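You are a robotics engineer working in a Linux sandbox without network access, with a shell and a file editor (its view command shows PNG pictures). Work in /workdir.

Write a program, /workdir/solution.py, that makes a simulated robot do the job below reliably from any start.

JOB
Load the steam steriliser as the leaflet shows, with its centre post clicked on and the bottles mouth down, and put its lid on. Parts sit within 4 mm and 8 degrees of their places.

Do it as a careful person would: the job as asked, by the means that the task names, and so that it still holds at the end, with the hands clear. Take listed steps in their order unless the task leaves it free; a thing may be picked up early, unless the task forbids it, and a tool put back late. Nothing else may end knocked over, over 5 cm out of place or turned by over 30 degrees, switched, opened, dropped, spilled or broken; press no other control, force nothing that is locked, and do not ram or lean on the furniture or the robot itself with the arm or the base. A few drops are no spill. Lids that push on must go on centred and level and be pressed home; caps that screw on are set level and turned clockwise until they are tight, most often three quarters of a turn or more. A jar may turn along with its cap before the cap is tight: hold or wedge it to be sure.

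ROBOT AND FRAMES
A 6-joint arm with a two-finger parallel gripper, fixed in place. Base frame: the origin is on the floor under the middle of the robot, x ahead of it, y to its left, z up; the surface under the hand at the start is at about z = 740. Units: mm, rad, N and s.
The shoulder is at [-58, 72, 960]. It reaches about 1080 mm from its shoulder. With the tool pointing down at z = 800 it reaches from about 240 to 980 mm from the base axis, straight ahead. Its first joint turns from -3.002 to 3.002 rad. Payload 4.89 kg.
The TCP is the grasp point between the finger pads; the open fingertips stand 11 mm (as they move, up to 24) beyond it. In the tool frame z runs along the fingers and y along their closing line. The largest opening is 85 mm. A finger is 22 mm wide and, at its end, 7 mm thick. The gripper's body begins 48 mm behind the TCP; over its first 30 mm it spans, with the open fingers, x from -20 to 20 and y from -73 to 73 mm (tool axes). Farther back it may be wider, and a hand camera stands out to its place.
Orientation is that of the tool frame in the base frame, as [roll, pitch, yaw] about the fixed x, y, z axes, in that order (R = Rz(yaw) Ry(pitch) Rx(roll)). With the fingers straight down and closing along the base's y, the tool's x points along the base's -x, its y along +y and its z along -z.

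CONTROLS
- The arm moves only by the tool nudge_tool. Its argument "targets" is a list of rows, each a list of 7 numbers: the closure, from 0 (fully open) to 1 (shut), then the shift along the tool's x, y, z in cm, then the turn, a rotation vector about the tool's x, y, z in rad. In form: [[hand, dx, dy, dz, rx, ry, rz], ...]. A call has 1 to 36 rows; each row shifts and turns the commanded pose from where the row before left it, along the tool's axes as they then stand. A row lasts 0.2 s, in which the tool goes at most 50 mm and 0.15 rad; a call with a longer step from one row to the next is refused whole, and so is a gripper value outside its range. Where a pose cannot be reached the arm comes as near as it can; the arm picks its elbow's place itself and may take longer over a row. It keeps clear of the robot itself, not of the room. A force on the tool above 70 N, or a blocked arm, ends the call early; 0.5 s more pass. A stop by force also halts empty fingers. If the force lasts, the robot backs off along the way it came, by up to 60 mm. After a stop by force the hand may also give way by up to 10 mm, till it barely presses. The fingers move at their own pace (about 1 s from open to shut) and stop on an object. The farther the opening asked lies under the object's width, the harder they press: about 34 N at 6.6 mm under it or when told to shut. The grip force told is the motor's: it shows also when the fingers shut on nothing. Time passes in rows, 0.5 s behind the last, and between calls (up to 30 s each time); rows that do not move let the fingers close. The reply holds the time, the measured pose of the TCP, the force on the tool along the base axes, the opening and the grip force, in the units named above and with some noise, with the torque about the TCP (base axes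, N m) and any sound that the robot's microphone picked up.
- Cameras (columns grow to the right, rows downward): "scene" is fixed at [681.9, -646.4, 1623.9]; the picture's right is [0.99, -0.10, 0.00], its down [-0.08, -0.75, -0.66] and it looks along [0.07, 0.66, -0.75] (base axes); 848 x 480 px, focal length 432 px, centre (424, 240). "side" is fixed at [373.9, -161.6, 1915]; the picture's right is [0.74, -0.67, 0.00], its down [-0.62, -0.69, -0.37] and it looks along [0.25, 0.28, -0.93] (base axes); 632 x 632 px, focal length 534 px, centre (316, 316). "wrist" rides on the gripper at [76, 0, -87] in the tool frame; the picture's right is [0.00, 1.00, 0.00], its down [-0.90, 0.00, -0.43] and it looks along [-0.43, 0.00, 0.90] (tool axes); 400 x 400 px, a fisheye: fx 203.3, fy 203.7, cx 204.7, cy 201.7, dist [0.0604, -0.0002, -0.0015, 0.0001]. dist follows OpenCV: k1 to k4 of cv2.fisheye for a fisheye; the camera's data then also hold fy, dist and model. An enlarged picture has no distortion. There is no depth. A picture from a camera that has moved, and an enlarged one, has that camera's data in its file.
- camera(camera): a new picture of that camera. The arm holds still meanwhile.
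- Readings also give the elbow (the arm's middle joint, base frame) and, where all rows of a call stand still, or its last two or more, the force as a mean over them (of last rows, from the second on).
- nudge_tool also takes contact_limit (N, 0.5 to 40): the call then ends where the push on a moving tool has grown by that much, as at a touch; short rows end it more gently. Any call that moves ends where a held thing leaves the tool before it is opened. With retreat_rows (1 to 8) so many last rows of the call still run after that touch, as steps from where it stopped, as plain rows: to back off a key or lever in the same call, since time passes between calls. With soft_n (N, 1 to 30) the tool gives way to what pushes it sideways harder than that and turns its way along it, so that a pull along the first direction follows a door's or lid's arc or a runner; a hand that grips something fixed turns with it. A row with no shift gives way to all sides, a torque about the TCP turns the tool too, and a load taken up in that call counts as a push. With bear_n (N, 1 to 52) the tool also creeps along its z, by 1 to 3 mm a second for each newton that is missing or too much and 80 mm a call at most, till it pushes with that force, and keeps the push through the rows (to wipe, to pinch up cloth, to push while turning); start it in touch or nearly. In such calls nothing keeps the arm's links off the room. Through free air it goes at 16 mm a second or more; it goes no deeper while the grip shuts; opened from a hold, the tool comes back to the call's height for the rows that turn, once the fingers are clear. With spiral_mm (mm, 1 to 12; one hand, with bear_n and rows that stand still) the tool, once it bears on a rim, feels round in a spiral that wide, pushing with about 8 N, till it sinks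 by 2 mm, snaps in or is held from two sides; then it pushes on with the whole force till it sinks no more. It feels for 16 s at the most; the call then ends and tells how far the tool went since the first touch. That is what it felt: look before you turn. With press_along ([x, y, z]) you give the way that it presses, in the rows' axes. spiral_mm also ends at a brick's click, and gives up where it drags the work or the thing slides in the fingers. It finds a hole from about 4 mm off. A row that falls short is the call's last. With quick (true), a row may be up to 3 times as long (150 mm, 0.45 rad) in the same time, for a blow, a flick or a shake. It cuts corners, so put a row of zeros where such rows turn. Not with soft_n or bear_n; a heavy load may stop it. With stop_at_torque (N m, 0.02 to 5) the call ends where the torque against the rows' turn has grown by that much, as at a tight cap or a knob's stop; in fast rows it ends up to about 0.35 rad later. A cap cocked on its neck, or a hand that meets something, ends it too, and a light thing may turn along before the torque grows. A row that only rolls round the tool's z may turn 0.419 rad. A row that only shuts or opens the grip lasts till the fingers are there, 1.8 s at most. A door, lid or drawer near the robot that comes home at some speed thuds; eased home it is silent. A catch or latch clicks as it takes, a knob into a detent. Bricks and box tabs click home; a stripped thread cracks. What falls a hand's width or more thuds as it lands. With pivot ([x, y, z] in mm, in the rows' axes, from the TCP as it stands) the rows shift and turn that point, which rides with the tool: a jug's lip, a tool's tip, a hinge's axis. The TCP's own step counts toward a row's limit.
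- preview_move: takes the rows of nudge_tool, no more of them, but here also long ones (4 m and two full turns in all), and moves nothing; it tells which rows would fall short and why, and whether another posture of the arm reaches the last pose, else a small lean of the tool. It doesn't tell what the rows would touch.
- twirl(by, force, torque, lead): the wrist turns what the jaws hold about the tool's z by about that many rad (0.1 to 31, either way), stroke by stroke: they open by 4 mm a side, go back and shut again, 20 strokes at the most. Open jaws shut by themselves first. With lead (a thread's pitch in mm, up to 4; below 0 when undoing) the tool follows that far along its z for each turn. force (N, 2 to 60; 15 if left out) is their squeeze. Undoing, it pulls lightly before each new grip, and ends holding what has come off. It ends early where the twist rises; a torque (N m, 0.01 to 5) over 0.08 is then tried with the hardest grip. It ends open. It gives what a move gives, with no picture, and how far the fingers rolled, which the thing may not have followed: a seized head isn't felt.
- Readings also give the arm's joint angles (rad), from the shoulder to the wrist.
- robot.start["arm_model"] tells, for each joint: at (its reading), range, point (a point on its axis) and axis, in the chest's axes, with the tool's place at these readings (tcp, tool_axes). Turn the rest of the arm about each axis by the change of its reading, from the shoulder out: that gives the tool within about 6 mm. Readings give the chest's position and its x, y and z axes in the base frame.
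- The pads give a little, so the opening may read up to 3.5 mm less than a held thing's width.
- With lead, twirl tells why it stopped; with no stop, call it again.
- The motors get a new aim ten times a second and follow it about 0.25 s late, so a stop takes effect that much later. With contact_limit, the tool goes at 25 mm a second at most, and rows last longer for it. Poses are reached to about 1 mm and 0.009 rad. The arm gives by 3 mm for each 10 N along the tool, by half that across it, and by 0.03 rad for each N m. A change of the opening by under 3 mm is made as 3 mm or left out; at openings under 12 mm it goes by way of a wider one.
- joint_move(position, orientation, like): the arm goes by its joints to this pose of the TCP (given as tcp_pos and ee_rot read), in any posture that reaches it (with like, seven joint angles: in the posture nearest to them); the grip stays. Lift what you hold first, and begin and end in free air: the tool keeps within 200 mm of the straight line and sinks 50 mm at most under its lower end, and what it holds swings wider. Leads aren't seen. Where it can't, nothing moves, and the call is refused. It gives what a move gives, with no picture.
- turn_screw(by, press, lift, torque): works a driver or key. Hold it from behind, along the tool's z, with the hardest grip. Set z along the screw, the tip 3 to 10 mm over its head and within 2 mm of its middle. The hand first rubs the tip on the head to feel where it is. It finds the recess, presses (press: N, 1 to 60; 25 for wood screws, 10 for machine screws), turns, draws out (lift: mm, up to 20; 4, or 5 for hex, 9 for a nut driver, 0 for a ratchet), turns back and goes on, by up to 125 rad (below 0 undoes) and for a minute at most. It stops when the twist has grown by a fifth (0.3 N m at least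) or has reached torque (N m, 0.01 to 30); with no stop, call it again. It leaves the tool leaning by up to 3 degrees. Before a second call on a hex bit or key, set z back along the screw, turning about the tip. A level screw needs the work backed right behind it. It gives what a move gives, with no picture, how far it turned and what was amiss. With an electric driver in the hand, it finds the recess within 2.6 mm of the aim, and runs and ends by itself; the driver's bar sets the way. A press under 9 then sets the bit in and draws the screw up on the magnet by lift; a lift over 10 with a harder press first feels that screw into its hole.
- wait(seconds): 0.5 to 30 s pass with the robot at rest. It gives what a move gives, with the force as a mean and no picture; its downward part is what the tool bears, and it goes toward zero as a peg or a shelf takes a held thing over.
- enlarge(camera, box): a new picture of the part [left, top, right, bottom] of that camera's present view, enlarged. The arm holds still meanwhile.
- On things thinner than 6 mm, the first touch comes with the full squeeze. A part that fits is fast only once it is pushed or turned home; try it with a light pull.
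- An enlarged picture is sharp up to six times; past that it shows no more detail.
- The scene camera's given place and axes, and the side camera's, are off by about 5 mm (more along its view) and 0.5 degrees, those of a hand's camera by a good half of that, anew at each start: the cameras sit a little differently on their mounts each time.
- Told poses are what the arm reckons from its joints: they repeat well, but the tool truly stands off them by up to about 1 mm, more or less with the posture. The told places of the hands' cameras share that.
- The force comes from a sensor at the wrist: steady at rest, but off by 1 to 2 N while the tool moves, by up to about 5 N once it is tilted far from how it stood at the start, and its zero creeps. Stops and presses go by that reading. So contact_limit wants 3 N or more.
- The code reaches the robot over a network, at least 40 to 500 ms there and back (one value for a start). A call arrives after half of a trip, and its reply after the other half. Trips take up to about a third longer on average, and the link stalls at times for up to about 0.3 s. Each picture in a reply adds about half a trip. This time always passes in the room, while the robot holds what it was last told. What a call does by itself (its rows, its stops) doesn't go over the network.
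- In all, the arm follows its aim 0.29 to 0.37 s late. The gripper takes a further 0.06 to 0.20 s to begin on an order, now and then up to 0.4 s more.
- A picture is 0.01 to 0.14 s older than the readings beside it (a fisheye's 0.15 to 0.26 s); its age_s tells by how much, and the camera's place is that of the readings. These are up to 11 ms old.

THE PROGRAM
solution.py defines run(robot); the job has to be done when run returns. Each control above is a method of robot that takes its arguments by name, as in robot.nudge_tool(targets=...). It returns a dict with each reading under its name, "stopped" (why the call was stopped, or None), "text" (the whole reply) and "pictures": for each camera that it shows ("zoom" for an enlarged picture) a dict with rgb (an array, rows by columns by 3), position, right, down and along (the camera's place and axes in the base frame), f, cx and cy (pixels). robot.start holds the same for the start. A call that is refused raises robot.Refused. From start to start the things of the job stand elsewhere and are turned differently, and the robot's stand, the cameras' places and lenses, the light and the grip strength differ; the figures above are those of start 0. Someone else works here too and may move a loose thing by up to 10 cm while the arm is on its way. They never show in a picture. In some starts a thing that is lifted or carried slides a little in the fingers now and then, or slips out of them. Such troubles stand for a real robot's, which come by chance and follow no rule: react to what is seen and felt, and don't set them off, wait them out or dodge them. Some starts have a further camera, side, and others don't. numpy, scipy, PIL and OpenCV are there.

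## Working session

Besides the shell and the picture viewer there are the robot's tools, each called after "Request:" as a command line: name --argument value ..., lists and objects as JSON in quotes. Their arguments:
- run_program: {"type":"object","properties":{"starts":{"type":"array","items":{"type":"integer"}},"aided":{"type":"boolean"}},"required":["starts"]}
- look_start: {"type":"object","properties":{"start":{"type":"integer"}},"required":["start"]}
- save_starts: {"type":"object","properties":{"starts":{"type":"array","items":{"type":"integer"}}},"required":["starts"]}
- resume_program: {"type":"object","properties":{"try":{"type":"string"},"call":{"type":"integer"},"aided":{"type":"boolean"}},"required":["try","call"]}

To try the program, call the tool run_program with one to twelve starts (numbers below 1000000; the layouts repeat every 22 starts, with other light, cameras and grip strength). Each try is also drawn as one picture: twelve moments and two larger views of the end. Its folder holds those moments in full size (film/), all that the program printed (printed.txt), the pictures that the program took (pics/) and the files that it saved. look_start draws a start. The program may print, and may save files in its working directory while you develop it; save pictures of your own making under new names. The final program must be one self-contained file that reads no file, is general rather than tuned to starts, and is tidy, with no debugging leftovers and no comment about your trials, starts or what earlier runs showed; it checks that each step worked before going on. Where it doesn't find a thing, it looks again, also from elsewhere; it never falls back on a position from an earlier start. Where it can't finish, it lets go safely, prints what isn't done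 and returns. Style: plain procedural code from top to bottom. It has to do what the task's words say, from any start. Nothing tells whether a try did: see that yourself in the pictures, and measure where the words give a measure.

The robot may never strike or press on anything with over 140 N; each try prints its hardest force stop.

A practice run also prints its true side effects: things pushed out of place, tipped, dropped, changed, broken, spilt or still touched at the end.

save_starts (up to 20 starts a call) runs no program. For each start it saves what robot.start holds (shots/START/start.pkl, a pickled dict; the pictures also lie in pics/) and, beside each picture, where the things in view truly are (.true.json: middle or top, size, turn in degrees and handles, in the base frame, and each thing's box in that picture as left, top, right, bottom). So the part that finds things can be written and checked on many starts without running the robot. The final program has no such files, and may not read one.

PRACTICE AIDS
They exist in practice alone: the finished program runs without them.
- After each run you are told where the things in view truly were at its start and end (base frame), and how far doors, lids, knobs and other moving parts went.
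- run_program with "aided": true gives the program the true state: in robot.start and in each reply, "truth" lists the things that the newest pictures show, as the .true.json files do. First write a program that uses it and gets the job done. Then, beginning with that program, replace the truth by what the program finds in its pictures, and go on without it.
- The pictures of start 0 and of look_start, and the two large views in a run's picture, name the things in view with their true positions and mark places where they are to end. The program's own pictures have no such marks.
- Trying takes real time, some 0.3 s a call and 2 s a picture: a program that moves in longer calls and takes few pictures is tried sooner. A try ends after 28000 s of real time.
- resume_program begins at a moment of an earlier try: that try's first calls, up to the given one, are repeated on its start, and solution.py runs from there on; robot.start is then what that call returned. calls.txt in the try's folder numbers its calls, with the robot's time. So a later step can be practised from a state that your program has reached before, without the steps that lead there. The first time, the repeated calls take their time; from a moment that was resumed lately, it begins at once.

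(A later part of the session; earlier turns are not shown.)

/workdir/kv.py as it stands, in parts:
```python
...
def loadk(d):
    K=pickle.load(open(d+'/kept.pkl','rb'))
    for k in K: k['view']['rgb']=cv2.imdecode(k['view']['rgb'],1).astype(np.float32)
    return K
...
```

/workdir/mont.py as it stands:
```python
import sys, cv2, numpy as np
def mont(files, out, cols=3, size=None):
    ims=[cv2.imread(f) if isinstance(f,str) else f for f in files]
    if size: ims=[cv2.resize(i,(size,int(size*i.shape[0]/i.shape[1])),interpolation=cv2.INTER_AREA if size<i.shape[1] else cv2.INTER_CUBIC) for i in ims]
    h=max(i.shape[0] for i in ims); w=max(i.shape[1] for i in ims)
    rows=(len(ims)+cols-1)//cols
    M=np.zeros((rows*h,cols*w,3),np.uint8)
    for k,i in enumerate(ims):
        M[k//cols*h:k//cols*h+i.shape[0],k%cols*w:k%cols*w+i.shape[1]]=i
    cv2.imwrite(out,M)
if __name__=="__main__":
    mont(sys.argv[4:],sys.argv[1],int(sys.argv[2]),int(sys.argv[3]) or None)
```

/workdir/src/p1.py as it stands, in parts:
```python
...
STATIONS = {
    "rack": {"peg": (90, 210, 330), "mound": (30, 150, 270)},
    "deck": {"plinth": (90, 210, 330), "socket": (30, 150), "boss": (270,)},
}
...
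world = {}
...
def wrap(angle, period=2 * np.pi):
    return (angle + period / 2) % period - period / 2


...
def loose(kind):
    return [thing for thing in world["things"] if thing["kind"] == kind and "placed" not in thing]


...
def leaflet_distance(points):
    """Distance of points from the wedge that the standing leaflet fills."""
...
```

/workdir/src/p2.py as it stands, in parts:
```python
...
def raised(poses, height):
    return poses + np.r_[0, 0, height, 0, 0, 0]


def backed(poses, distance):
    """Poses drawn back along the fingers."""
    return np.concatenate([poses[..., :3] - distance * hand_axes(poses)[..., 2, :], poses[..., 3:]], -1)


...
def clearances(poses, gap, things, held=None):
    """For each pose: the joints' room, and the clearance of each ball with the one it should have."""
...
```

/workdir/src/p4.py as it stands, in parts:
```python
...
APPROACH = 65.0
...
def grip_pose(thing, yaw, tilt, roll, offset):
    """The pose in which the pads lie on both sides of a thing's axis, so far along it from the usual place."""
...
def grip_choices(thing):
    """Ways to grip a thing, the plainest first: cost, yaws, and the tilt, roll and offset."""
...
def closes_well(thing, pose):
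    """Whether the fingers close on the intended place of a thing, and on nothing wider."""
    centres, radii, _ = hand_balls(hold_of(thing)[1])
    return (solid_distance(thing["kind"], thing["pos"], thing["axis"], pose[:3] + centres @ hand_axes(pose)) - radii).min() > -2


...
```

Request:
run_program --starts '[13,15,17,18,19,20,21,7,8,9]' --aided true

```text
start 13: the program ran to its end; ended at 1285 s after 456 calls; force stops 0; side effects: none; picture: runs/017_start13/film.png
truly, at the start (base frame, mm): steriliser base middle [693.0, 229.0, 772.0], turned -48.0 degrees; bottle rack middle [398.0, 322.0, 763.0], turned -122.0 degrees; teat deck middle [832.0, -25.0, 756.0], turned -47.0 degrees; steriliser lid middle [1075.0, 85.0, 845.0], turned 159.0 degrees; washed bottle middle [488.0, 486.0, 793.0], turned 117.0 degrees; washed cover middle [289.0, 444.0, 764.0], turned -94.0 degrees; washed teat middle [544.0, 118.0, 758.0], turned 131.0 degrees; washed ring middle [956.0, -216.0, 750.0], turned -88.0 degrees; washed bottle middle [562.0, 605.0, 793.0], turned -155.0 degrees; washed cover middle [182.0, 518.0, 764.0], turned 14.0 degrees; washed teat middle [642.0, -48.0, 758.0], turned 19.0 degrees; washed ring middle [1001.0, -111.0, 750.0], turned 170.0 degrees; washed bottle middle [486.0, 658.0, 793.0], turned -150.0 degrees; washed cover middle [311.0, 542.0, 764.0], turned -48.0 degrees; washed teat middle [592.0, 48.0, 758.0], turned 177.0 degrees; washed ring middle [872.0, 153.0, 750.0], turned -33.0 degrees
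truly, at the end (base frame, mm): steriliser base middle [693.0, 229.0, 772.0], turned -48.0 degrees; bottle rack middle [692.0, 229.0, 813.0], turned -145.0 degrees; teat deck middle [692.0, 229.0, 922.0], turned -23.0 degrees; steriliser lid middle [1075.0, 85.0, 845.0], turned 159.0 degrees; washed bottle middle [716.0, 285.0, 847.0], turned 91.0 degrees; washed cover middle [668.0, 172.0, 818.0], turned -95.0 degrees; washed teat middle [715.0, 286.0, 944.0], turned 141.0 degrees; washed ring middle [632.0, 222.0, 922.0], turned -55.0 degrees; washed bottle middle [726.0, 179.0, 847.0], turned 147.0 degrees; washed cover middle [751.0, 236.0, 818.0], turned 4.0 degrees; washed teat middle [728.0, 181.0, 944.0], turned 39.0 degrees; washed ring middle [728.0, 180.0, 922.0], turned 163.0 degrees; washed bottle middle [630.0, 223.0, 847.0], turned 164.0 degrees; washed cover middle [656.0, 279.0, 818.0], turned -163.0 degrees; washed teat middle [632.0, 222.0, 944.0], turned -168.0 degrees; washed ring middle [716.0, 286.0, 922.0], turned 11.0 degrees
he soother; trying again
the fingers have no room round the soother; trying again
the fingers have no room round the soother; trying again
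the fingers have no room round the soother; trying again
the fingers have no room round the soother; trying again
the fingers have no room round the soother; trying again
Giving up: the soother can't be got onto its place. Not done: soother, lid
cpu 75 t 1285.2

start 15: the program ran to its end; ended at 1179 s after 423 calls; force stops 0; side effects: none; picture: runs/017_start15/film.png
truly, at the start (base frame, mm): steriliser base middle [594.0, 170.0, 772.0], turned -45.0 degrees; bottle rack middle [361.0, 283.0, 763.0], turned -35.0 degrees; teat deck middle [677.0, -98.0, 756.0], turned -26.0 degrees; steriliser lid middle [986.0, -18.0, 845.0], turned 135.0 degrees; washed bottle middle [530.0, 460.0, 793.0], turned 135.0 degrees; washed cover middle [163.0, 431.0, 764.0], turned -93.0 degrees; washed teat middle [414.0, 57.0, 758.0], turned -53.0 degrees; washed ring middle [788.0, -307.0, 750.0], turned -137.0 degrees; washed bottle middle [468.0, 522.0, 793.0], turned -175.0 degrees; washed cover middle [264.0, 541.0, 764.0], turned -134.0 degrees; washed teat middle [231.0, 210.0, 758.0], turned 128.0 degrees; washed ring middle [913.0, -226.0, 750.0], turned 158.0 degrees; washed bottle middle [406.0, 584.0, 793.0], turned -125.0 degrees; washed cover middle [305.0, 454.0, 764.0], turned -168.0 degrees; washed teat middle [544.0, -4.0, 758.0], turned 1.0 degrees; washed ring middle [772.0, 223.0, 750.0], turned 163.0 degrees
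truly, at the end (base frame, mm): steriliser base middle [594.0, 170.0, 772.0], turned -45.0 degrees; bottle rack middle [594.0, 168.0, 813.0], turned -58.0 degrees; teat deck middle [594.0, 168.0, 922.0], turned 56.0 degrees; steriliser lid middle [594.0, 171.0, 897.0], turned 155.0 degrees; washed bottle middle [645.0, 200.0, 847.0], turned 112.0 degrees; washed cover middle [591.0, 229.0, 818.0], turned 105.0 degrees; washed teat middle [590.0, 108.0, 944.0], turned -75.0 degrees; washed ring middle [544.0, 203.0, 922.0], turned -136.0 degrees; washed bottle middle [596.0, 106.0, 847.0], turned 163.0 degrees; washed cover middle [542.0, 134.0, 818.0], turned -169.0 degrees; washed teat middle [649.0, 195.0, 944.0], turned 93.0 degrees; washed ring middle [590.0, 107.0, 922.0], turned -124.0 degrees; washed bottle middle [539.0, 197.0, 847.0], turned 179.0 degrees; washed cover middle [648.0, 138.0, 818.0], turned -78.0 degrees; washed teat middle [544.0, 202.0, 944.0], turned 18.0 degrees; washed ring middle [648.0, 194.0, 922.0], turned -166.0 degrees
the teat slipped out of the fingers; trying again
The steriliser is loaded and its lid is on.
cpu 57 t 1178.7

start 17: the program ran to its end; ended at 1158 s after 407 calls; force stops 0; side effects: none; picture: runs/017_start17/film.png
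truly, at the start (base frame, mm): steriliser base middle [626.0, 239.0, 772.0], turned -43.0 degrees; bottle rack middle [353.0, 344.0, 763.0], turned -47.0 degrees; teat deck middle [788.0, -166.0, 756.0], turned -56.0 degrees; steriliser lid middle [1056.0, 164.0, 845.0], turned -24.0 degrees; washed bottle middle [588.0, 510.0, 793.0], turned 126.0 degrees; washed cover middle [149.0, 422.0, 764.0], turned 93.0 degrees; washed teat middle [552.0, 92.0, 758.0], turned 127.0 degrees; washed ring middle [831.0, 62.0, 750.0], turned 84.0 degrees; washed bottle middle [523.0, 590.0, 793.0], turned -167.0 degrees; washed cover middle [209.0, 520.0, 764.0], turned 29.0 degrees; washed teat middle [597.0, 17.0, 758.0], turned 135.0 degrees; washed ring middle [957.0, -2.0, 750.0], turned 36.0 degrees; washed bottle middle [509.0, 709.0, 793.0], turned -138.0 degrees; washed cover middle [365.0, 596.0, 764.0], turned 124.0 degrees; washed teat middle [432.0, 117.0, 758.0], turned 150.0 degrees; washed ring middle [704.0, -30.0, 750.0], turned -53.0 degrees
truly, at the end (base frame, mm): steriliser base middle [626.0, 239.0, 772.0], turned -43.0 degrees; bottle rack middle [626.0, 239.0, 813.0], turned -74.0 degrees; teat deck middle [626.0, 238.0, 922.0], turned -74.0 degrees; steriliser lid middle [627.0, 240.0, 897.0], turned -10.0 degrees; washed bottle middle [581.0, 281.0, 847.0], turned 88.0 degrees; washed cover middle [567.0, 223.0, 818.0], turned 29.0 degrees; washed teat middle [685.0, 256.0, 944.0], turned 138.0 degrees; washed ring middle [685.0, 257.0, 922.0], turned 102.0 degrees; washed bottle middle [610.0, 180.0, 847.0], turned 166.0 degrees; washed cover middle [670.0, 196.0, 818.0], turned 92.0 degrees; washed teat middle [612.0, 179.0, 944.0], turned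 154.0 degrees; washed ring middle [612.0, 180.0, 922.0], turned 92.0 degrees; washed bottle middle [684.0, 255.0, 847.0], turned -173.0 degrees; washed cover middle [641.0, 300.0, 818.0], turned -40.0 degrees; washed teat middle [582.0, 281.0, 944.0], turned 163.0 degrees; washed ring middle [582.0, 281.0, 922.0], turned -82.0 degrees
The steriliser is loaded and its lid is on.
cpu 56 t 1158.0

start 18: the program ran to its end; ended at 1328 s after 462 calls; force stops 0; side effects: none; picture: runs/017_start18/film.png
truly, at the start (base frame, mm): steriliser base middle [785.0, 206.0, 772.0], turned 136.0 degrees; bottle rack middle [427.0, 215.0, 763.0], turned 32.0 degrees; teat deck middle [826.0, -103.0, 756.0], turned -44.0 degrees; steriliser lid middle [1120.0, 2.0, 845.0], turned -45.0 degrees; washed bottle middle [659.0, 434.0, 793.0], turned 137.0 degrees; washed cover middle [240.0, 334.0, 764.0], turned 31.0 degrees; washed teat middle [556.0, 64.0, 758.0], turned -20.0 degrees; washed ring middle [957.0, -310.0, 750.0], turned -134.0 degrees; washed bottle middle [504.0, 404.0, 793.0], turned 156.0 degrees; washed cover middle [286.0, 513.0, 764.0], turned -25.0 degrees; washed teat middle [579.0, -3.0, 758.0], turned -42.0 degrees; washed ring middle [1007.0, -180.0, 750.0], turned -107.0 degrees; washed bottle middle [660.0, 572.0, 793.0], turned -164.0 degrees; washed cover middle [340.0, 382.0, 764.0], turned -63.0 degrees; washed teat middle [723.0, 16.0, 758.0], turned 116.0 degrees; washed ring middle [928.0, 124.0, 750.0], turned 133.0 degrees
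truly, at the end (base frame, mm): steriliser base middle [785.0, 206.0, 772.0], turned 136.0 degrees; bottle rack middle [786.0, 205.0, 813.0], turned 33.0 degrees; teat deck middle [786.0, 205.0, 922.0], turned 35.0 degrees; steriliser lid middle [786.0, 206.0, 897.0], turned -30.0 degrees; washed bottle middle [758.0, 151.0, 847.0], turned 121.0 degrees; washed cover middle [725.0, 201.0, 818.0], turned -29.0 degrees; washed teat middle [759.0, 150.0, 944.0], turned -14.0 degrees; washed ring middle [752.0, 255.0, 922.0], turned -102.0 degrees; washed bottle middle [847.0, 209.0, 847.0], turned 129.0 degrees; washed cover middle [813.0, 259.0, 818.0], turned 153.0 degrees; washed teat middle [752.0, 255.0, 944.0], turned -25.0 degrees; washed ring middle [758.0, 150.0, 922.0], turned -100.0 degrees; washed bottle middle [750.0, 256.0, 847.0], turned 140.0 degrees; washed cover middle [820.0, 153.0, 818.0], turned 15.0 degrees; washed teat middle [847.0, 210.0, 944.0], turned 127.0 degrees; washed ring middle [848.0, 210.0, 922.0], turned 35.0 degrees
the cover isn't where it was; trying again
The steriliser is loaded and its lid is on.
cpu 133 t 1328.0

start 19: the program ran to its end; ended at 1078 s after 389 calls; force stops 0; side effects: none; picture: runs/017_start19/film.png
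truly, at the start (base frame, mm): steriliser base middle [665.0, 170.0, 772.0], turned -45.0 degrees; bottle rack middle [502.0, 329.0, 763.0], turned -135.0 degrees; teat deck middle [808.0, -9.0, 756.0], turned -52.0 degrees; steriliser lid middle [1089.0, 65.0, 845.0], turned -123.0 degrees; washed bottle middle [650.0, 401.0, 793.0], turned 138.0 degrees; washed cover middle [342.0, 246.0, 764.0], turned -87.0 degrees; washed teat middle [552.0, 36.0, 758.0], turned 163.0 degrees; washed ring middle [934.0, -222.0, 750.0], turned 2.0 degrees; washed bottle middle [600.0, 472.0, 793.0], turned -147.0 degrees; washed cover middle [277.0, 331.0, 764.0], turned 178.0 degrees; washed teat middle [441.0, 89.0, 758.0], turned 26.0 degrees; washed ring middle [889.0, -307.0, 750.0], turned -164.0 degrees; washed bottle middle [492.0, 530.0, 793.0], turned -101.0 degrees; washed cover middle [455.0, 624.0, 764.0], turned 50.0 degrees; washed teat middle [594.0, -37.0, 758.0], turned -39.0 degrees; washed ring middle [819.0, 283.0, 750.0], turned -22.0 degrees
truly, at the end (base frame, mm): steriliser base middle [665.0, 170.0, 772.0], turned -45.0 degrees; bottle rack middle [665.0, 168.0, 813.0], turned -141.0 degrees; teat deck middle [665.0, 168.0, 922.0], turned -15.0 degrees; steriliser lid middle [666.0, 169.0, 897.0], turned -111.0 degrees; washed bottle middle [703.0, 121.0, 847.0], turned 99.0 degrees; washed cover middle [643.0, 111.0, 818.0], turned -53.0 degrees; washed teat middle [681.0, 227.0, 944.0], turned -174.0 degrees; washed ring middle [708.0, 124.0, 922.0], turned 13.0 degrees; washed bottle middle [604.0, 158.0, 847.0], turned 173.0 degrees; washed cover middle [627.0, 215.0, 818.0], turned 76.0 degrees; washed teat middle [606.0, 152.0, 944.0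], turned 32.0 degrees; washed ring middle [680.0, 227.0, 922.0], turned -101.0 degrees; washed bottle middle [687.0, 225.0, 847.0], turned -132.0 degrees; washed cover middle [725.0, 177.0, 818.0], turned 60.0 degrees; washed teat middle [708.0, 124.0, 944.0], turned -25.0 degrees; washed ring middle [606.0, 152.0, 922.0], turned -26.0 degrees
The steriliser is loaded and its lid is on.
cpu 53 t 1078.3

start 20: the program ran to its end; ended at 1027 s after 391 calls; force stops 0; side effects: none; picture: runs/017_start20/film.png
truly, at the start (base frame, mm): steriliser base middle [717.0, 270.0, 772.0], turned -44.0 degrees; bottle rack middle [476.0, 391.0, 763.0], turned -30.0 degrees; teat deck middle [795.0, 14.0, 756.0], turned -40.0 degrees; steriliser lid middle [1139.0, 113.0, 845.0], turned 157.0 degrees; washed bottle middle [616.0, 535.0, 793.0], turned 116.0 degrees; washed cover middle [323.0, 475.0, 764.0], turned 129.0 degrees; washed teat middle [508.0, 179.0, 758.0], turned 3.0 degrees; washed ring middle [936.0, -57.0, 750.0], turned 27.0 degrees; washed bottle middle [624.0, 677.0, 793.0], turned 169.0 degrees; washed cover middle [297.0, 583.0, 764.0], turned 101.0 degrees; washed teat middle [623.0, 123.0, 758.0], turned 99.0 degrees; washed ring middle [1039.0, -97.0, 750.0], turned -58.0 degrees; washed bottle middle [525.0, 591.0, 793.0], turned -144.0 degrees; washed cover middle [457.0, 738.0, 764.0], turned -139.0 degrees; washed teat middle [654.0, 429.0, 758.0], turned -121.0 degrees; washed ring middle [931.0, 203.0, 750.0], turned 46.0 degrees
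truly, at the end (base frame, mm): steriliser base middle [717.0, 270.0, 772.0], turned -44.0 degrees; bottle rack middle [716.0, 271.0, 813.0], turned -51.0 degrees; teat deck middle [716.0, 270.0, 922.0], turned -50.0 degrees; steriliser lid middle [718.0, 271.0, 897.0], turned 174.0 degrees; washed bottle middle [762.0, 310.0, 847.0], turned 97.0 degrees; washed cover middle [668.0, 232.0, 818.0], turned 104.0 degrees; washed teat middle [763.0, 310.0, 944.0], turned 10.0 degrees; washed ring middle [763.0, 311.0, 922.0], turned 57.0 degrees; washed bottle middle [725.0, 211.0, 847.0], turned 166.0 degrees; washed cover middle [773.0, 249.0, 818.0], turned -164.0 degrees; washed teat middle [659.0, 292.0, 944.0], turned 111.0 degrees; washed ring middle [727.0, 212.0, 922.0], turned -20.0 degrees; washed bottle middle [658.0, 293.0, 847.0], turned -170.0 degrees; washed cover middle [706.0, 331.0, 818.0], turned 82.0 degrees; washed teat middle [727.0, 211.0, 944.0], turned -140.0 degrees; washed ring middle [658.0, 292.0, 922.0], turned 59.0 degrees
The steriliser is loaded and its lid is on.
cpu 58 t 1026.6

start 21: the program ran to its end; ended at 1068 s after 386 calls; force stops 0; side effects: none; picture: runs/017_start21/film.png
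truly, at the start (base frame, mm): steriliser base middle [611.0, 119.0, 772.0], turned -45.0 degrees; bottle rack middle [440.0, 299.0, 763.0], turned -146.0 degrees; teat deck middle [697.0, -136.0, 756.0], turned -147.0 degrees; steriliser lid middle [1066.0, 58.0, 845.0], turned 20.0 degrees; washed bottle middle [610.0, 373.0, 793.0], turned 170.0 degrees; washed cover middle [229.0, 271.0, 764.0], turned 138.0 degrees; washed teat middle [460.0, 42.0, 758.0], turned -121.0 degrees; washed ring middle [804.0, -291.0, 750.0], turned -65.0 degrees; washed bottle middle [558.0, 442.0, 793.0], turned -142.0 degrees; washed cover middle [134.0, 387.0, 764.0], turned 62.0 degrees; washed teat middle [389.0, 105.0, 758.0], turned -91.0 degrees; washed ring middle [933.0, -101.0, 750.0], turned 20.0 degrees; washed bottle middle [495.0, 582.0, 793.0], turned -140.0 degrees; washed cover middle [294.0, 427.0, 764.0], turned 39.0 degrees; washed teat middle [526.0, -19.0, 758.0], turned 6.0 degrees; washed ring middle [813.0, 162.0, 750.0], turned 32.0 degrees
truly, at the end (base frame, mm): steriliser base middle [611.0, 119.0, 772.0], turned -45.0 degrees; bottle rack middle [611.0, 118.0, 813.0], turned 173.0 degrees; teat deck middle [611.0, 117.0, 922.0], turned -66.0 degrees; steriliser lid middle [611.0, 118.0, 897.0], turned 23.0 degrees; washed bottle middle [603.0, 56.0, 847.0], turned 172.0 degrees; washed cover middle [555.0, 93.0, 818.0], turned 7.0 degrees; washed teat middle [666.0, 142.0, 944.0], turned -114.0 degrees; washed ring middle [667.0, 142.0, 922.0], turned -22.0 degrees; washed bottle middle [562.0, 153.0, 847.0], turned 156.0 degrees; washed cover middle [660.0, 81.0, 818.0], turned 127.0 degrees; washed teat middle [562.0, 152.0, 944.0], turned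 -86.0 degrees; washed ring middle [605.0, 57.0, 922.0], turned 48.0 degrees; washed bottle middle [667.0, 142.0, 847.0], turned -180.0 degrees; washed cover middle [618.0, 178.0, 818.0], turned -116.0 degrees; washed teat middle [605.0, 56.0, 944.0], turned -8.0 degrees; washed ring middle [562.0, 153.0, 922.0], turned 1.0 degrees
The steriliser is loaded and its lid is on.
cpu 50 t 1068.0

start 7: the program ran to its end; ended at 1257 s after 408 calls; force stops 0; side effects: none; picture: runs/017_start7/film.png
truly, at the start (base frame, mm): steriliser base middle [664.0, 324.0, 772.0], turned -45.0 degrees; bottle rack middle [458.0, 512.0, 763.0], turned -50.0 degrees; teat deck middle [769.0, 84.0, 756.0], turned -47.0 degrees; steriliser lid middle [1111.0, 212.0, 845.0], turned 169.0 degrees; washed bottle middle [636.0, 607.0, 793.0], turned 107.0 degrees; washed cover middle [186.0, 530.0, 764.0], turned -31.0 degrees; washed teat middle [347.0, 327.0, 758.0], turned -149.0 degrees; washed ring middle [850.0, -44.0, 750.0], turned 40.0 degrees; washed bottle middle [565.0, 676.0, 793.0], turned -164.0 degrees; washed cover middle [318.0, 599.0, 764.0], turned -23.0 degrees; washed teat middle [511.0, 250.0, 758.0], turned -114.0 degrees; washed ring middle [912.0, -87.0, 750.0], turned -52.0 degrees; washed bottle middle [471.0, 717.0, 793.0], turned -117.0 degrees; washed cover middle [363.0, 762.0, 764.0], turned 115.0 degrees; washed teat middle [859.0, 280.0, 758.0], turned -109.0 degrees; washed ring middle [812.0, 434.0, 750.0], turned -167.0 degrees
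truly, at the end (base frame, mm): steriliser base middle [664.0, 325.0, 772.0], turned -45.0 degrees; bottle rack middle [663.0, 324.0, 813.0], turned -74.0 degrees; teat deck middle [663.0, 324.0, 922.0], turned -72.0 degrees; steriliser lid middle [664.0, 325.0, 897.0], turned -172.0 degrees; washed bottle middle [648.0, 264.0, 847.0], turned 81.0 degrees; washed cover middle [707.0, 282.0, 818.0], turned 29.0 degrees; washed teat middle [650.0, 264.0, 944.0], turned -170.0 degrees; washed ring middle [721.0, 342.0, 922.0], turned 71.0 degrees; washed bottle middle [722.0, 341.0, 847.0], turned 173.0 degrees; washed cover middle [678.0, 383.0, 818.0], turned 167.0 degrees; washed teat middle [722.0, 343.0, 944.0], turned -112.0 degrees; washed ring middle [618.0, 363.0, 922.0], turned -72.0 degrees; washed bottle middle [619.0, 366.0, 847.0], turned -171.0 degrees; washed cover middle [605.0, 307.0, 818.0], turned 78.0 degrees; washed teat middle [618.0, 364.0, 944.0], turned -96.0 degrees; washed ring middle [650.0, 263.0, 922.0], turned -75.0 degrees
The steriliser is loaded and its lid is on.
cpu 62 t 1257.1

start 8: the program ran to its end; ended at 1266 s after 400 calls; force stops 0; side effects: none; picture: runs/017_start8/film.png
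truly, at the start (base frame, mm): steriliser base middle [672.0, 253.0, 772.0], turned 132.0 degrees; bottle rack middle [452.0, 430.0, 763.0], turned -144.0 degrees; teat deck middle [769.0, 18.0, 756.0], turned -47.0 degrees; steriliser lid middle [1133.0, 61.0, 845.0], turned -170.0 degrees; washed bottle middle [608.0, 520.0, 793.0], turned 126.0 degrees; washed cover middle [317.0, 326.0, 764.0], turned -69.0 degrees; washed teat middle [513.0, 182.0, 758.0], turned -161.0 degrees; washed ring middle [927.0, -97.0, 750.0], turned 163.0 degrees; washed bottle middle [562.0, 605.0, 793.0], turned -162.0 degrees; washed cover middle [310.0, 669.0, 764.0], turned 123.0 degrees; washed teat middle [548.0, 92.0, 758.0], turned -87.0 degrees; washed ring middle [863.0, -157.0, 750.0], turned -132.0 degrees; washed bottle middle [536.0, 707.0, 793.0], turned -150.0 degrees; washed cover middle [239.0, 494.0, 764.0], turned -74.0 degrees; washed teat middle [639.0, -42.0, 758.0], turned -153.0 degrees; washed ring middle [798.0, 354.0, 750.0], turned 35.0 degrees
truly, at the end (base frame, mm): steriliser base middle [672.0, 253.0, 772.0], turned 132.0 degrees; bottle rack middle [670.0, 253.0, 813.0], turned 176.0 degrees; teat deck middle [670.0, 253.0, 922.0], turned -59.0 degrees; steriliser lid middle [672.0, 253.0, 897.0], turned -151.0 degrees; washed bottle middle [723.0, 280.0, 847.0], turned 105.0 degrees; washed cover middle [674.0, 314.0, 818.0], turned 146.0 degrees; washed teat middle [722.0, 284.0, 944.0], turned -156.0 degrees; washed ring middle [616.0, 282.0, 922.0], turned 155.0 degrees; washed bottle middle [619.0, 287.0, 847.0], turned 159.0 degrees; washed cover middle [615.0, 226.0, 818.0], turned 77.0 degrees; washed teat middle [671.0, 191.0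, 944.0], turned -77.0 degrees; washed ring middle [723.0, 284.0, 922.0], turned -96.0 degrees; washed bottle middle [666.0, 192.0, 847.0], turned -174.0 degrees; washed cover middle [720.0, 220.0, 818.0], turned 2.0 degrees; washed teat middle [616.0, 282.0, 944.0], turned -115.0 degrees; washed ring middle [671.0, 192.0, 922.0], turned 98.0 degrees
The steriliser is loaded and its lid is on.
cpu 79 t 1266.2

start 9: the program ran to its end; ended at 1231 s after 441 calls; force stops 0; side effects: none; picture: runs/017_start9/film.png
truly, at the start (base frame, mm): steriliser base middle [657.0, 83.0, 772.0], turned -50.0 degrees; bottle rack middle [419.0, 206.0, 763.0], turned -41.0 degrees; teat deck middle [742.0, -204.0, 756.0], turned 144.0 degrees; steriliser lid middle [1135.0, -56.0, 845.0], turned 131.0 degrees; washed bottle middle [620.0, 316.0, 793.0], turned 119.0 degrees; washed cover middle [352.0, 495.0, 764.0], turned 150.0 degrees; washed teat middle [450.0, 37.0, 758.0], turned 93.0 degrees; washed ring middle [869.0, -76.0, 750.0], turned 173.0 degrees; washed bottle middle [647.0, 489.0, 793.0], turned -176.0 degrees; washed cover middle [164.0, 340.0, 764.0], turned -101.0 degrees; washed teat middle [518.0, -39.0, 758.0], turned 33.0 degrees; washed ring middle [922.0, -282.0, 750.0], turned -141.0 degrees; washed bottle middle [542.0, 451.0, 793.0], turned -92.0 degrees; washed cover middle [442.0, 636.0, 764.0], turned -83.0 degrees; washed teat middle [607.0, -98.0, 758.0], turned 127.0 degrees; washed ring middle [899.0, 16.0, 750.0], turned 134.0 degrees
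truly, at the end (base frame, mm): steriliser base middle [657.0, 83.0, 772.0], turned -50.0 degrees; bottle rack middle [656.0, 84.0, 813.0], turned -78.0 degrees; teat deck middle [656.0, 84.0, 922.0], turned 164.0 degrees; steriliser lid middle [657.0, 83.0, 897.0], turned 142.0 degrees; washed bottle middle [636.0, 27.0, 847.0], turned 121.0 degrees; washed cover middle [675.0, 143.0, 818.0], turned 174.0 degrees; washed teat middle [639.0, 27.0, 944.0], turned 92.0 degrees; washed ring middle [639.0, 27.0, 922.0], turned -126.0 degrees; washed bottle middle [714.0, 97.0, 847.0], turned 153.0 degrees; washed cover middle [696.0, 40.0, 818.0], turned -88.0 degrees; washed teat middle [614.0, 129.0, 944.0], turned 59.0 degrees; washed ring middle [614.0, 129.0, 922.0], turned -147.0 degrees; washed bottle middle [614.0, 130.0, 847.0], turned -136.0 degrees; washed cover middle [596.0, 71.0, 818.0], turned -135.0 degrees; washed teat middle [715.0, 100.0, 944.0], turned 143.0 degrees; washed ring middle [715.0, 101.0, 922.0], turned 142.0 degrees
the cover slipped out of the fingers; trying again
the lid slipped out of the fingers; trying again
The steriliser is loaded and its lid is on.
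cpu 92 t 1231.3
```

```bash
cd /workdir && grep -v "truth-err\|press " runs/017_start13/log.txt | cut -c1-130 | grep -A24 -m1 "^soother"; for s in 19 15 8; do echo == $s; grep -A200 "^deck" runs/017_start$s/log.txt | grep "carrier\|^deck\|placed deck" | sed 's/carrier (array//; s/np.float64//' | tr '\n' ' '; done; cat > t26.py <<'E'
import sys,glob; args=sys.argv[1:]; sys.argv=['x']
exec(open('kv.py').read().split("if __name__")[0])
for s in args:
    print(); print(s,end=': ')
    for k in loadk('runs/'+s):
        if k['tag'] in('carrier','sight','tray') and k['thing'] and k['thing']['kind'] in STATIONS:
            kind=k['thing']['kind']; T=[x for x in k['truth'] if x['name'].endswith(kind)]
            if T: print(kind[0]+k['tag'][0],T[0]['turn'] if 'turn' in T[0] else T[0].keys(),'%.1f'%wrap(np.degrees(k['thing']['yaw'])-T[0].get('turn',0),120),end='; ')
E
python3 t26.py 017_start19 017_start15 017_start8 | cut -c1-700
```

```text
soother 30 direct 0.6 [0.78 0.15 0.   0.  ] 939.6
  sight soother [0.8 0.9 0. ] 0.81 1.0
  gripped soother True 22.8 36.0 [ 0.8  0.1 -0.3]
  carrier (array([ 0.4, -0.4,  0. ]), np.float64(-0.009), 17)
  short [ 0.03 -0.04 -0.8  -0.    0.    0.  ]
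  sight soother [-0.7 -0.2  0. ] 0.92 1.0
  placed soother -0.8 [-0.7 -0.1  0. ]
soother 150 direct 0.7 [-0.59 -0.15  0.    0.  ] 974.3
  sight soother [ 0.5 -0.5  0. ] 1.0 1.0
  gripped soother True 22.8 35.6 [-0.   0.9  0.9]
  NOTE 996.8 heard: thud; stopped in row 11: the held thing left the tool
LOST soother [773. 348. 890.] 150 2.7 0.1
the soother slipped out of the fingers; trying again
   fit soother [798. 337. 754.] 117 0 0.64 [0, 1, 1]
   fit soother [807. 241. 754.] 117 0 0.23 [0, 0, 0]
found soother [798. 337. 754.] 117 0
soother 150 aside inf False 1021.2
the fingers have no room round the soother; trying again
   refit soother [0.1 0.1 0. ] 0.56 1.0
soother 150 aside inf False 1058.8
the fingers have no room round the soother; trying again
   refit soother [ 0.1 -0.6  0. ] 0.58 1.0
soother 150 aside inf False 1083.6
the fingers have no room round the soother; trying again
   refit soother [0.  0.7 0. ] 0.59 1.0
== 19
deck None direct 0.0 [-0.01  0.    0.    0.  ] 505.8   placed deck 0.2 [-0.2 -0.1  0. ]   ([ 0.5, -0.2,  0. ]), (-0.001), 22)   ([-0.7,  0.4,  0. ]), (-0.009), 12)   ([ 0.4, -0.1,  0. ]), (0.013), 21)   ([-0. ,  0.5,  0. ]), (-0.003), 23)   ([-0.4, -0.3,  0. ]), (-0.001), 16)   ([ 0.5, -0.3,  0. ]), (0.004), 17)   ([-0.7,  0.8,  0. ]), (0.012), 10)   ([ 0.8, -0.5,  0. ]), (-0.003), 16)   ([-0. ,  0.1,  0. ]), (0.015), 8) == 15
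deck None direct 0.1 [-0.16  0.    0.    0.  ] 479.9   placed deck 4.3 [ 0.6 -0.5  0. ]   ([-0.3, -1.1,  0. ]), (0.002), 15)   ([1.9, 0.8, 0. ]), (0.003), 25)   ([-2.2, -2. ,  0. ]), (-0.08), 24)   ([-1.9,  1. ,  0. ]), (0.008), 25)   ([-0.7, -1.9,  0. ]), (-0.007), 15)   ([2.3, 1. , 0. ]), (-0.002), 14)   ([-1.4,  1. ,  0. ]), (0.006), 24)   ([ 0.6, -0.1,  0. ]), (-0.002), 19)   ([-1.9, -0.8,  0. ]), (-0.009), 15)   carrier None == 8
deck None direct 0.1 [0.02 0.   0.   0.  ] 628.9   placed deck 0.3 [-0.   0.1  0. ]   ([-0.2,  0.1,  0. ]), (0.001), 23)   ([-0.1, -0.8,  0. ]), (0.002), 17)   ([0.5, 0.4, 0. ]), (-0.002), 20)   ([-0.8,  0.4,  0. ]), (0.01), 22)   ([-0.1, -0.5,  0. ]), (0.012), 13)   ([1.1, 0.1, 0. ]), (0.001), 7)   ([-0.2, -0.3,  0. ]), (0.008), 10)   ([-0.3,  0.8,  0. ]), (-0.003), 11)   ([-2. , -0.1,  0. ]), (0.019), 13) 
017_start19: rt dict_keys(['name', 'centre', 'size', 'yaw', 'tilt', 'foot_top_z']) -15.0; dt dict_keys(['name', 'centre', 'size', 'yaw', 'tilt', 'foot_top_z']) -51.7; rs dict_keys(['name', 'centre', 'size', 'yaw', 'tilt', 'foot_top_z']) -15.0; rs dict_keys(['name', 'centre', 'size', 'yaw', 'tilt', 'foot_top_z']) -20.7; rc dict_keys(['name', 'centre', 'size', 'yaw', 'tilt', 'foot_top_z']) -20.8; rc dict_keys(['name', 'centre', 'size', 'yaw', 'tilt', 'foot_top_z']) -20.7; rc dict_keys(['name', 'centre', 'size', 'yaw', 'tilt', 'foot_top_z']) -21.0; rc dict_keys(['name', 'centre', 'size', 'yaw', 'tilt', 'foot_top_z']) -20.9; rc dict_keys(['name', 'centre', 'size', 'yaw', 'tilt', 'foot_top_z']) -
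017_start15: rt dict_keys(['name', 'centre', 'size', 'yaw', 'tilt', 'foot_top_z']) -36.3; dt dict_keys(['name', 'centre', 'size', 'yaw', 'tilt', 'foot_top_z']) -27.3; rs dict_keys(['name', 'centre', 'size', 'yaw', 'tilt', 'foot_top_z']) -36.3; rs dict_keys(['name', 'centre', 'size', 'yaw', 'tilt', 'foot_top_z']) 58.4; rc dict_keys(['name', 'centre', 'size', 'yaw', 'tilt', 'foot_top_z']) 58.4; rc dict_keys(['name', 'centre', 'size', 'yaw', 'tilt', 'foot_top_z']) 58.5; rc dict_keys(['name', 'centre', 'size', 'yaw', 'tilt', 'foot_top_z']) 57.9; rc dict_keys(['name', 'centre', 'size', 'yaw', 'tilt', 'foot_top_z']) 58.0; rc dict_keys(['name', 'centre', 'size', 'yaw', 'tilt', 'foot_top_z']) 58.1; 
017_start8: rt dict_keys(['name', 'centre', 'size', 'yaw', 'tilt', 'foot_top_z']) -24.8; dt dict_keys(['name', 'centre', 'size', 'yaw', 'tilt', 'foot_top_z']) -46.8; rs dict_keys(['name', 'centre', 'size', 'yaw', 'tilt', 'foot_top_z']) -24.8; rs dict_keys(['name', 'centre', 'size', 'yaw', 'tilt', 'foot_top_z']) 55.1; rc dict_keys(['name', 'centre', 'size', 'yaw', 'tilt', 'foot_top_z']) 55.1; rc dict_keys(['name', 'centre', 'size', 'yaw', 'tilt', 'foot_top_z']) 55.1; rc dict_keys(['name', 'centre', 'size', 'yaw', 'tilt', 'foot_top_z']) 55.1; rc dict_keys(['name', 'centre', 'size', 'yaw', 'tilt', 'foot_top_z']) 55.9; rc dict_keys(['name', 'centre', 'size', 'yaw', 'tilt', 'foot_top_z']) 56.0; r
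```

```bash
cd /workdir && cat > t26.py <<'E'
import sys,glob; args=sys.argv[1:]; sys.argv=['x']
exec(open('kv.py').read().split("if __name__")[0])
for s in args:
    print(); print(s,end=': '); last={}
    for k in loadk('runs/'+s):
        T={x['name'].split()[-1]:x['yaw'] for x in k['truth'] if x['name'].split()[-1] in STATIONS}
        if T.get('deck')!=last.get('deck') and 'deck' in T: print(f"[{k['t']:.0f} {k['tag']}:{(k['thing'] or {}).get('kind')} {T.get('rack')} {T['deck']}]",end=''); last=T
E
python3 t26.py 017_start19 017_start15 017_start8 | cut -c1-900;  python3 kv.py runs/017_start13 search 3 400 "[-3,-2,-1]"
```

```text
017_start19: [6 survey:None -135.0 -52.0][544 sight:deck -141.0 -16.0][581 sight:teat -141.0 -17.0][650 sight:teat -141.0 -16.0][718 sight:teat -141.0 -17.0][794 sight:ring -141.0 -16.0][959 sight:soother -141.0 -15.0]
017_start15: [6 survey:None -35.0 -26.0][519 sight:deck -61.0 61.0][739 sight:teat -58.0 56.0][794 carrier:deck -58.0 57.0][842 sight:teat -58.0 56.0][918 sight:ring -58.0 57.0][1038 sight:cup -58.0 56.0]
017_start8: [6 survey:None -144.0 -47.0][672 sight:deck 176.0 -64.0][864 sight:teat 176.0 -63.0][999 sight:ring 176.0 -62.0][1175 sight:soother 176.0 -59.0]
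```

View /workdir/tmp/s.png

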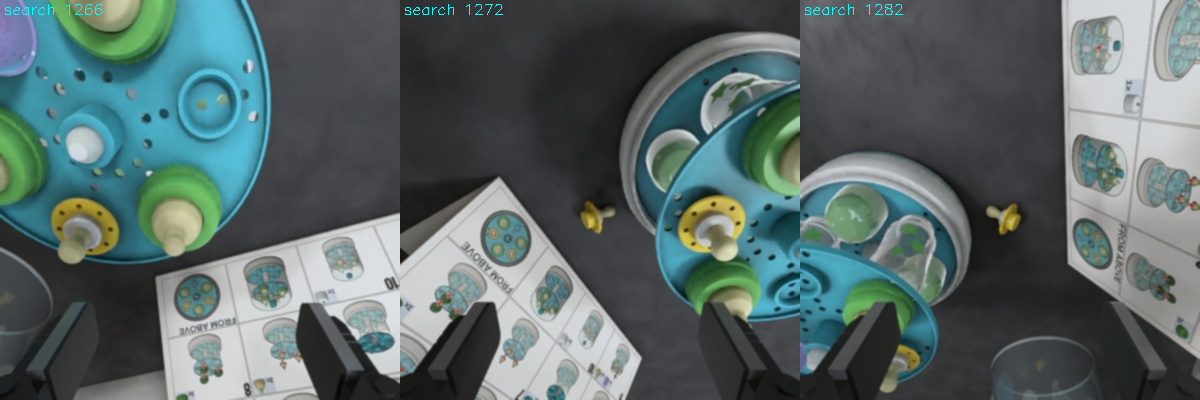

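```bash
cd /workdir && grep -A12 "^deck" runs/017_start19/log.txt | cut -c1-120; grep -B3 -A26 "^teat 330" runs/017_start15/log.txt | grep -v truth | cut -c1-140 | head -32
```

```text
deck None direct 0.0 [-0.01  0.    0.    0.  ] 505.8
  truth-err deck [ 0.6 -0.7  0. ] [184.0, 184.0, 32.0]
  gripped deck True 25.5 28.1 [ 0.6  0.6 -0.2]
  short [-0.1   0.52  0.2  -0.   -0.   -0.  ]
  placed deck 0.2 [-0.2 -0.1  0. ]
  truth-err deck [-0.1 -0.6  0. ] [184.0, 184.0, 32.0]
teat 90 direct 0.0 [0.07 0.   0.   0.  ] 544.1
  sight teat [ 2.1 -0.6  0. ] 0.99 1.0
  truth-err teat [ 1.1 -0.5 -0.1] [38.0, 38.0, 36.0]
  gripped teat True 22.8 7.7 [-0.5 -0.2  0.3]
  carrier (array([ 0.5, -0.2,  0. ]), np.float64(-0.001), 22)
  short [ 0.72  0.04  6.8   0.01 -0.   -0.  ]
  sight teat [0.4 0.5 0. ] 1.0 1.0
  sight teat [0.1 0.3 0. ] 1.0 1.0
  placed teat -1.5 [0.6 0.7 0. ]
teat 330 direct 0.5 [ 0.88 -0.15  0.    0.  ] 803.9
  sight teat [-4.6 -2.8  0. ] 1.0 1.0
  gripped teat True 23.2 5.9 [ 0.4 -0.5  0.3]
  carrier (array([-1.9,  1. ,  0. ]), np.float64(0.008), 25)
  short [ 0.95  0.41  5.72  0.   -0.    0.  ]
  sight teat [-0.8 -0.6  0. ] 1.0 1.0
  placed teat 5.7 [ 0.1 -0.2  0. ]
   refit teat [-0.1 -0.4 -0.2] 0.97 1.0
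   refit ring [ 0.1 -3.9  0. ] 0.77 1.0
   refit soother [ 0.2 -4.   0. ] 0.85 1.0
ring 90 direct 0.0 [-0.4  0.   0.   0. ] 869.6
  sight ring [-1.9  1.1  0. ] 1.0 1.0
  gripped ring True 52.8 26.4 [-0.5  0.2  0.4]
  carrier (array([-0.7, -1.9,  0. ]), np.float64(-0.007), 15)
  short [ 0.58  0.35 -1.28  0.01  0.   -0.01]
  sight ring [ 0.5 -0.   0. ] 0.95 1.0
  placed ring -1.3 [1.1 0.2 0. ]
ring 210 direct 0.5 [-0.26  0.15  0.    0.  ] 918.2
  sight ring [-3.9  3.7  0. ] 1.0 1.0
  gripped ring True 52.4 27.0 [ 0.1  0.2 -0.4]
  carrier (array([2.3, 1. , 0. ]), np.float64(-0.002), 14)
  short [ 0.76 -0.37 -1.38 -0.   -0.   -0.  ]
```

```bash
cd /workdir && cat > t27.py <<'E'
import sys,glob,time; sys.argv=['x']
exec(open('kv.py').read().split("if __name__")[0])
K=loadk('runs/017_start13'); a=K[-1]
world.update(things=a['things'],held=None,leaflet=a['leaflet'],reply={'finger_gap':85},failures=[],centre=np.array([693,229,740.]))
world['spots']=[np.array([488,486,740.]),np.array([562,605,740.]),np.array([398,322,740.]),np.array([832,-25,740.])]
pickle.dump({k:world[k] for k in ('things','leaflet','centre','spots')},open('tmp/w13.pkl','wb'))
t=loose('soother')[0]; print(t['pos'],t['axis'],world['leaflet'],leaflet_distance(t['pos'][None]))
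for price,yaws,rest in grip_choices(t):
    poses=np.array([grip_pose(t,y,*rest) for y in yaws])
    cw=closes_well(t,poses[0]); o=[]
    for P in (poses, backed(poses, 30), backed(poses, APPROACH), raised(poses, 30)):
        room,clear,w=clearances(P,55,world['things']); i=room.argmax(); o.append((round(room[i],1),round(clear[i].min()),int(clear[i].argmin())))
    print(round(price,1),(yaws[i]).round(1),np.round(rest[0],2),cw,*o)
E
python3 t27.py | sed 's/np.float64//g'
```

```text
[815.76740353 343.88171085 763.93202775] [-0.82633506 -0.33326116 -0.4539905 ] (array([785.32533494, 471.94123784, 740.        ]), array([0.73531278, 0.67772791, 0.        ])) [67.35812271]
0.0 -2.8 -1.05 True ((-0.4), -45, 31) ((-0.4), -38, 31) ((-0.4), -30, 31) ((-0.4), -51, 35)
0.0 -2.8 -0.9 True ((-0.3), -50, 32) ((-0.3), -50, 34) ((-0.3), -44, 33) ((-0.3), -50, 32)
0.0 0.4 0.9 True ((4.2), -50, 32) ((4.6), -50, 34) ((5.2), -44, 33) ((4.3), -50, 32)
0.0 -2.8 -1.2 True ((-0.5), -64, 33) ((-0.5), -61, 32) ((-0.5), -55, 31) ((-0.5), -49, 31)
0.1 -2.8 -0.75 True ((-0.2), -50, 33) ((-0.2), -49, 31) ((-0.2), -43, 32) ((-0.2), -49, 32)
0.1 0.4 0.75 True ((4.0), -50, 33) ((4.4), -49, 31) ((4.9), -43, 32) ((4.1), -49, 32)
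0.1 -2.8 -1.35 True ((-0.6), -76, 36) ((-0.6), -69, 36) ((-0.6), -61, 36) ((-0.6), -58, 33)
0.2 -2.8 -0.6 True ((-0.2), -51, 37) ((-0.2), -49, 33) ((-0.2), -45, 32) ((-0.2), -47, 33)
0.2 0.4 0.6 True ((3.8), -51, 37) ((4.1), -49, 33) ((4.4), -45, 32) ((3.8), -47, 33)
0.4 -2.8 -0.45 True ((-0.2), -52, 37) ((-0.2), -40, 32) ((-0.2), -36, 31) ((-0.2), -38, 37)
0.4 0.4 0.45 True ((3.4), -52, 37) ((3.6), -40, 32) ((3.8), -36, 31) ((3.4), -38, 37)
0.6 -2.8 -0.3 True ((-0.2), -28, 38) ((-0.2), -19, 27) ((-0.2), -18, 27) ((-0.2), -14, 27)
0.6 0.4 0.3 True ((2.9), -28, 29) ((3.0), -26, 30) ((3.1), -24, 30) ((2.8), -28, 29)
0.9 -2.8 -0.15 True ((-0.2), -17, 38) ((-0.2), -10, 27) ((-0.2), -5, 26) ((-0.2), -6, 27)
0.9 0.4 0.15 True ((2.3), -28, 29) ((2.3), -29, 29) ((2.3), -26, 29) ((2.2), -28, 29)
1.3 -2.8 -0.0 True ((-0.2), 0, 38) ((-0.2), 10, 27) ((-0.2), 15, 26) ((-0.2), 10, 27)
1.3 0.4 -0.0 True ((1.6), -19, 29) ((1.6), -19, 29) ((1.5), -16, 29) ((1.6), -19, 29)
1.6 -2.8 0.15 True ((-0.2), 7, 18) ((-0.2), 16, 14) ((-0.2), 38, 26) ((-0.2), 15, 1)
1.6 0.4 -0.15 True ((1.0), -4, 29) ((0.8), -7, 29) ((0.7), 10, 29) ((0.9), -10, 29)
2.1 -2.8 0.3 True ((-0.3), 7, 4) ((-0.3), 15, 29) ((-0.3), 24, 29) ((-0.3), 15, 1)
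2.1 0.4 -0.3 True ((0.3), 7, 17) ((0.1), 13, 29) ((-0.2), 35, 29) ((0.2), 5, 29)
2.6 -2.8 0.45 True ((-0.4), -11, 29) ((-0.7), -7, 29) ((-1.0), -2, 29) ((-0.4), 5, 29)
2.6 0.4 -0.45 True ((-0.4), 6, 40) ((-0.7), 17, 16) ((-1.0), 38, 26) ((-0.4), 15, 0)
3.2 -2.8 0.6 True ((-1.1), -27, 29) ((-1.4), -27, 29) ((-1.8), -28, 29) ((-1.1), -11, 29)
3.2 0.4 -0.6 True ((-1.1), -2, 40) ((-1.4), 13, 27) ((-1.8), 13, 27) ((-1.1), 14, 14)
3.8 3.5 0.75 True ((-1.7), -41, 29) ((-2.1), -46, 29) ((-2.5), -51, 29) ((-1.7), -25, 29)
3.8 0.4 -0.75 True ((-1.7), -19, 35) ((-2.1), -23, 35) ((-2.5), -29, 35) ((-1.7), -3, 35)
4.4 -2.8 0.9 True ((-2.3), -54, 35) ((-2.7), -63, 35) ((-3.2), -63, 35) ((-2.3), -38, 35)
4.4 0.4 -0.9 True ((-2.3), -54, 35) ((-2.7), -63, 35) ((-3.2), -63, 35) ((-2.3), -38, 35)
5.1 0.4 -1.05 True ((-2.9), -73, 35) ((-3.3), -73, 34) ((-3.8), -72, 33) ((-2.9), -71, 35)
5.9 0.4 -1.2 True ((-3.4), -78, 34) ((-3.8), -78, 33) ((-4.4), -73, 32) ((-3.4), -75, 34)
6.7 0.4 -1.35 True ((-3.8), -85, 33) ((-4.3), -82, 32) ((-4.8), -77, 31) ((-3.8), -74, 34)
```

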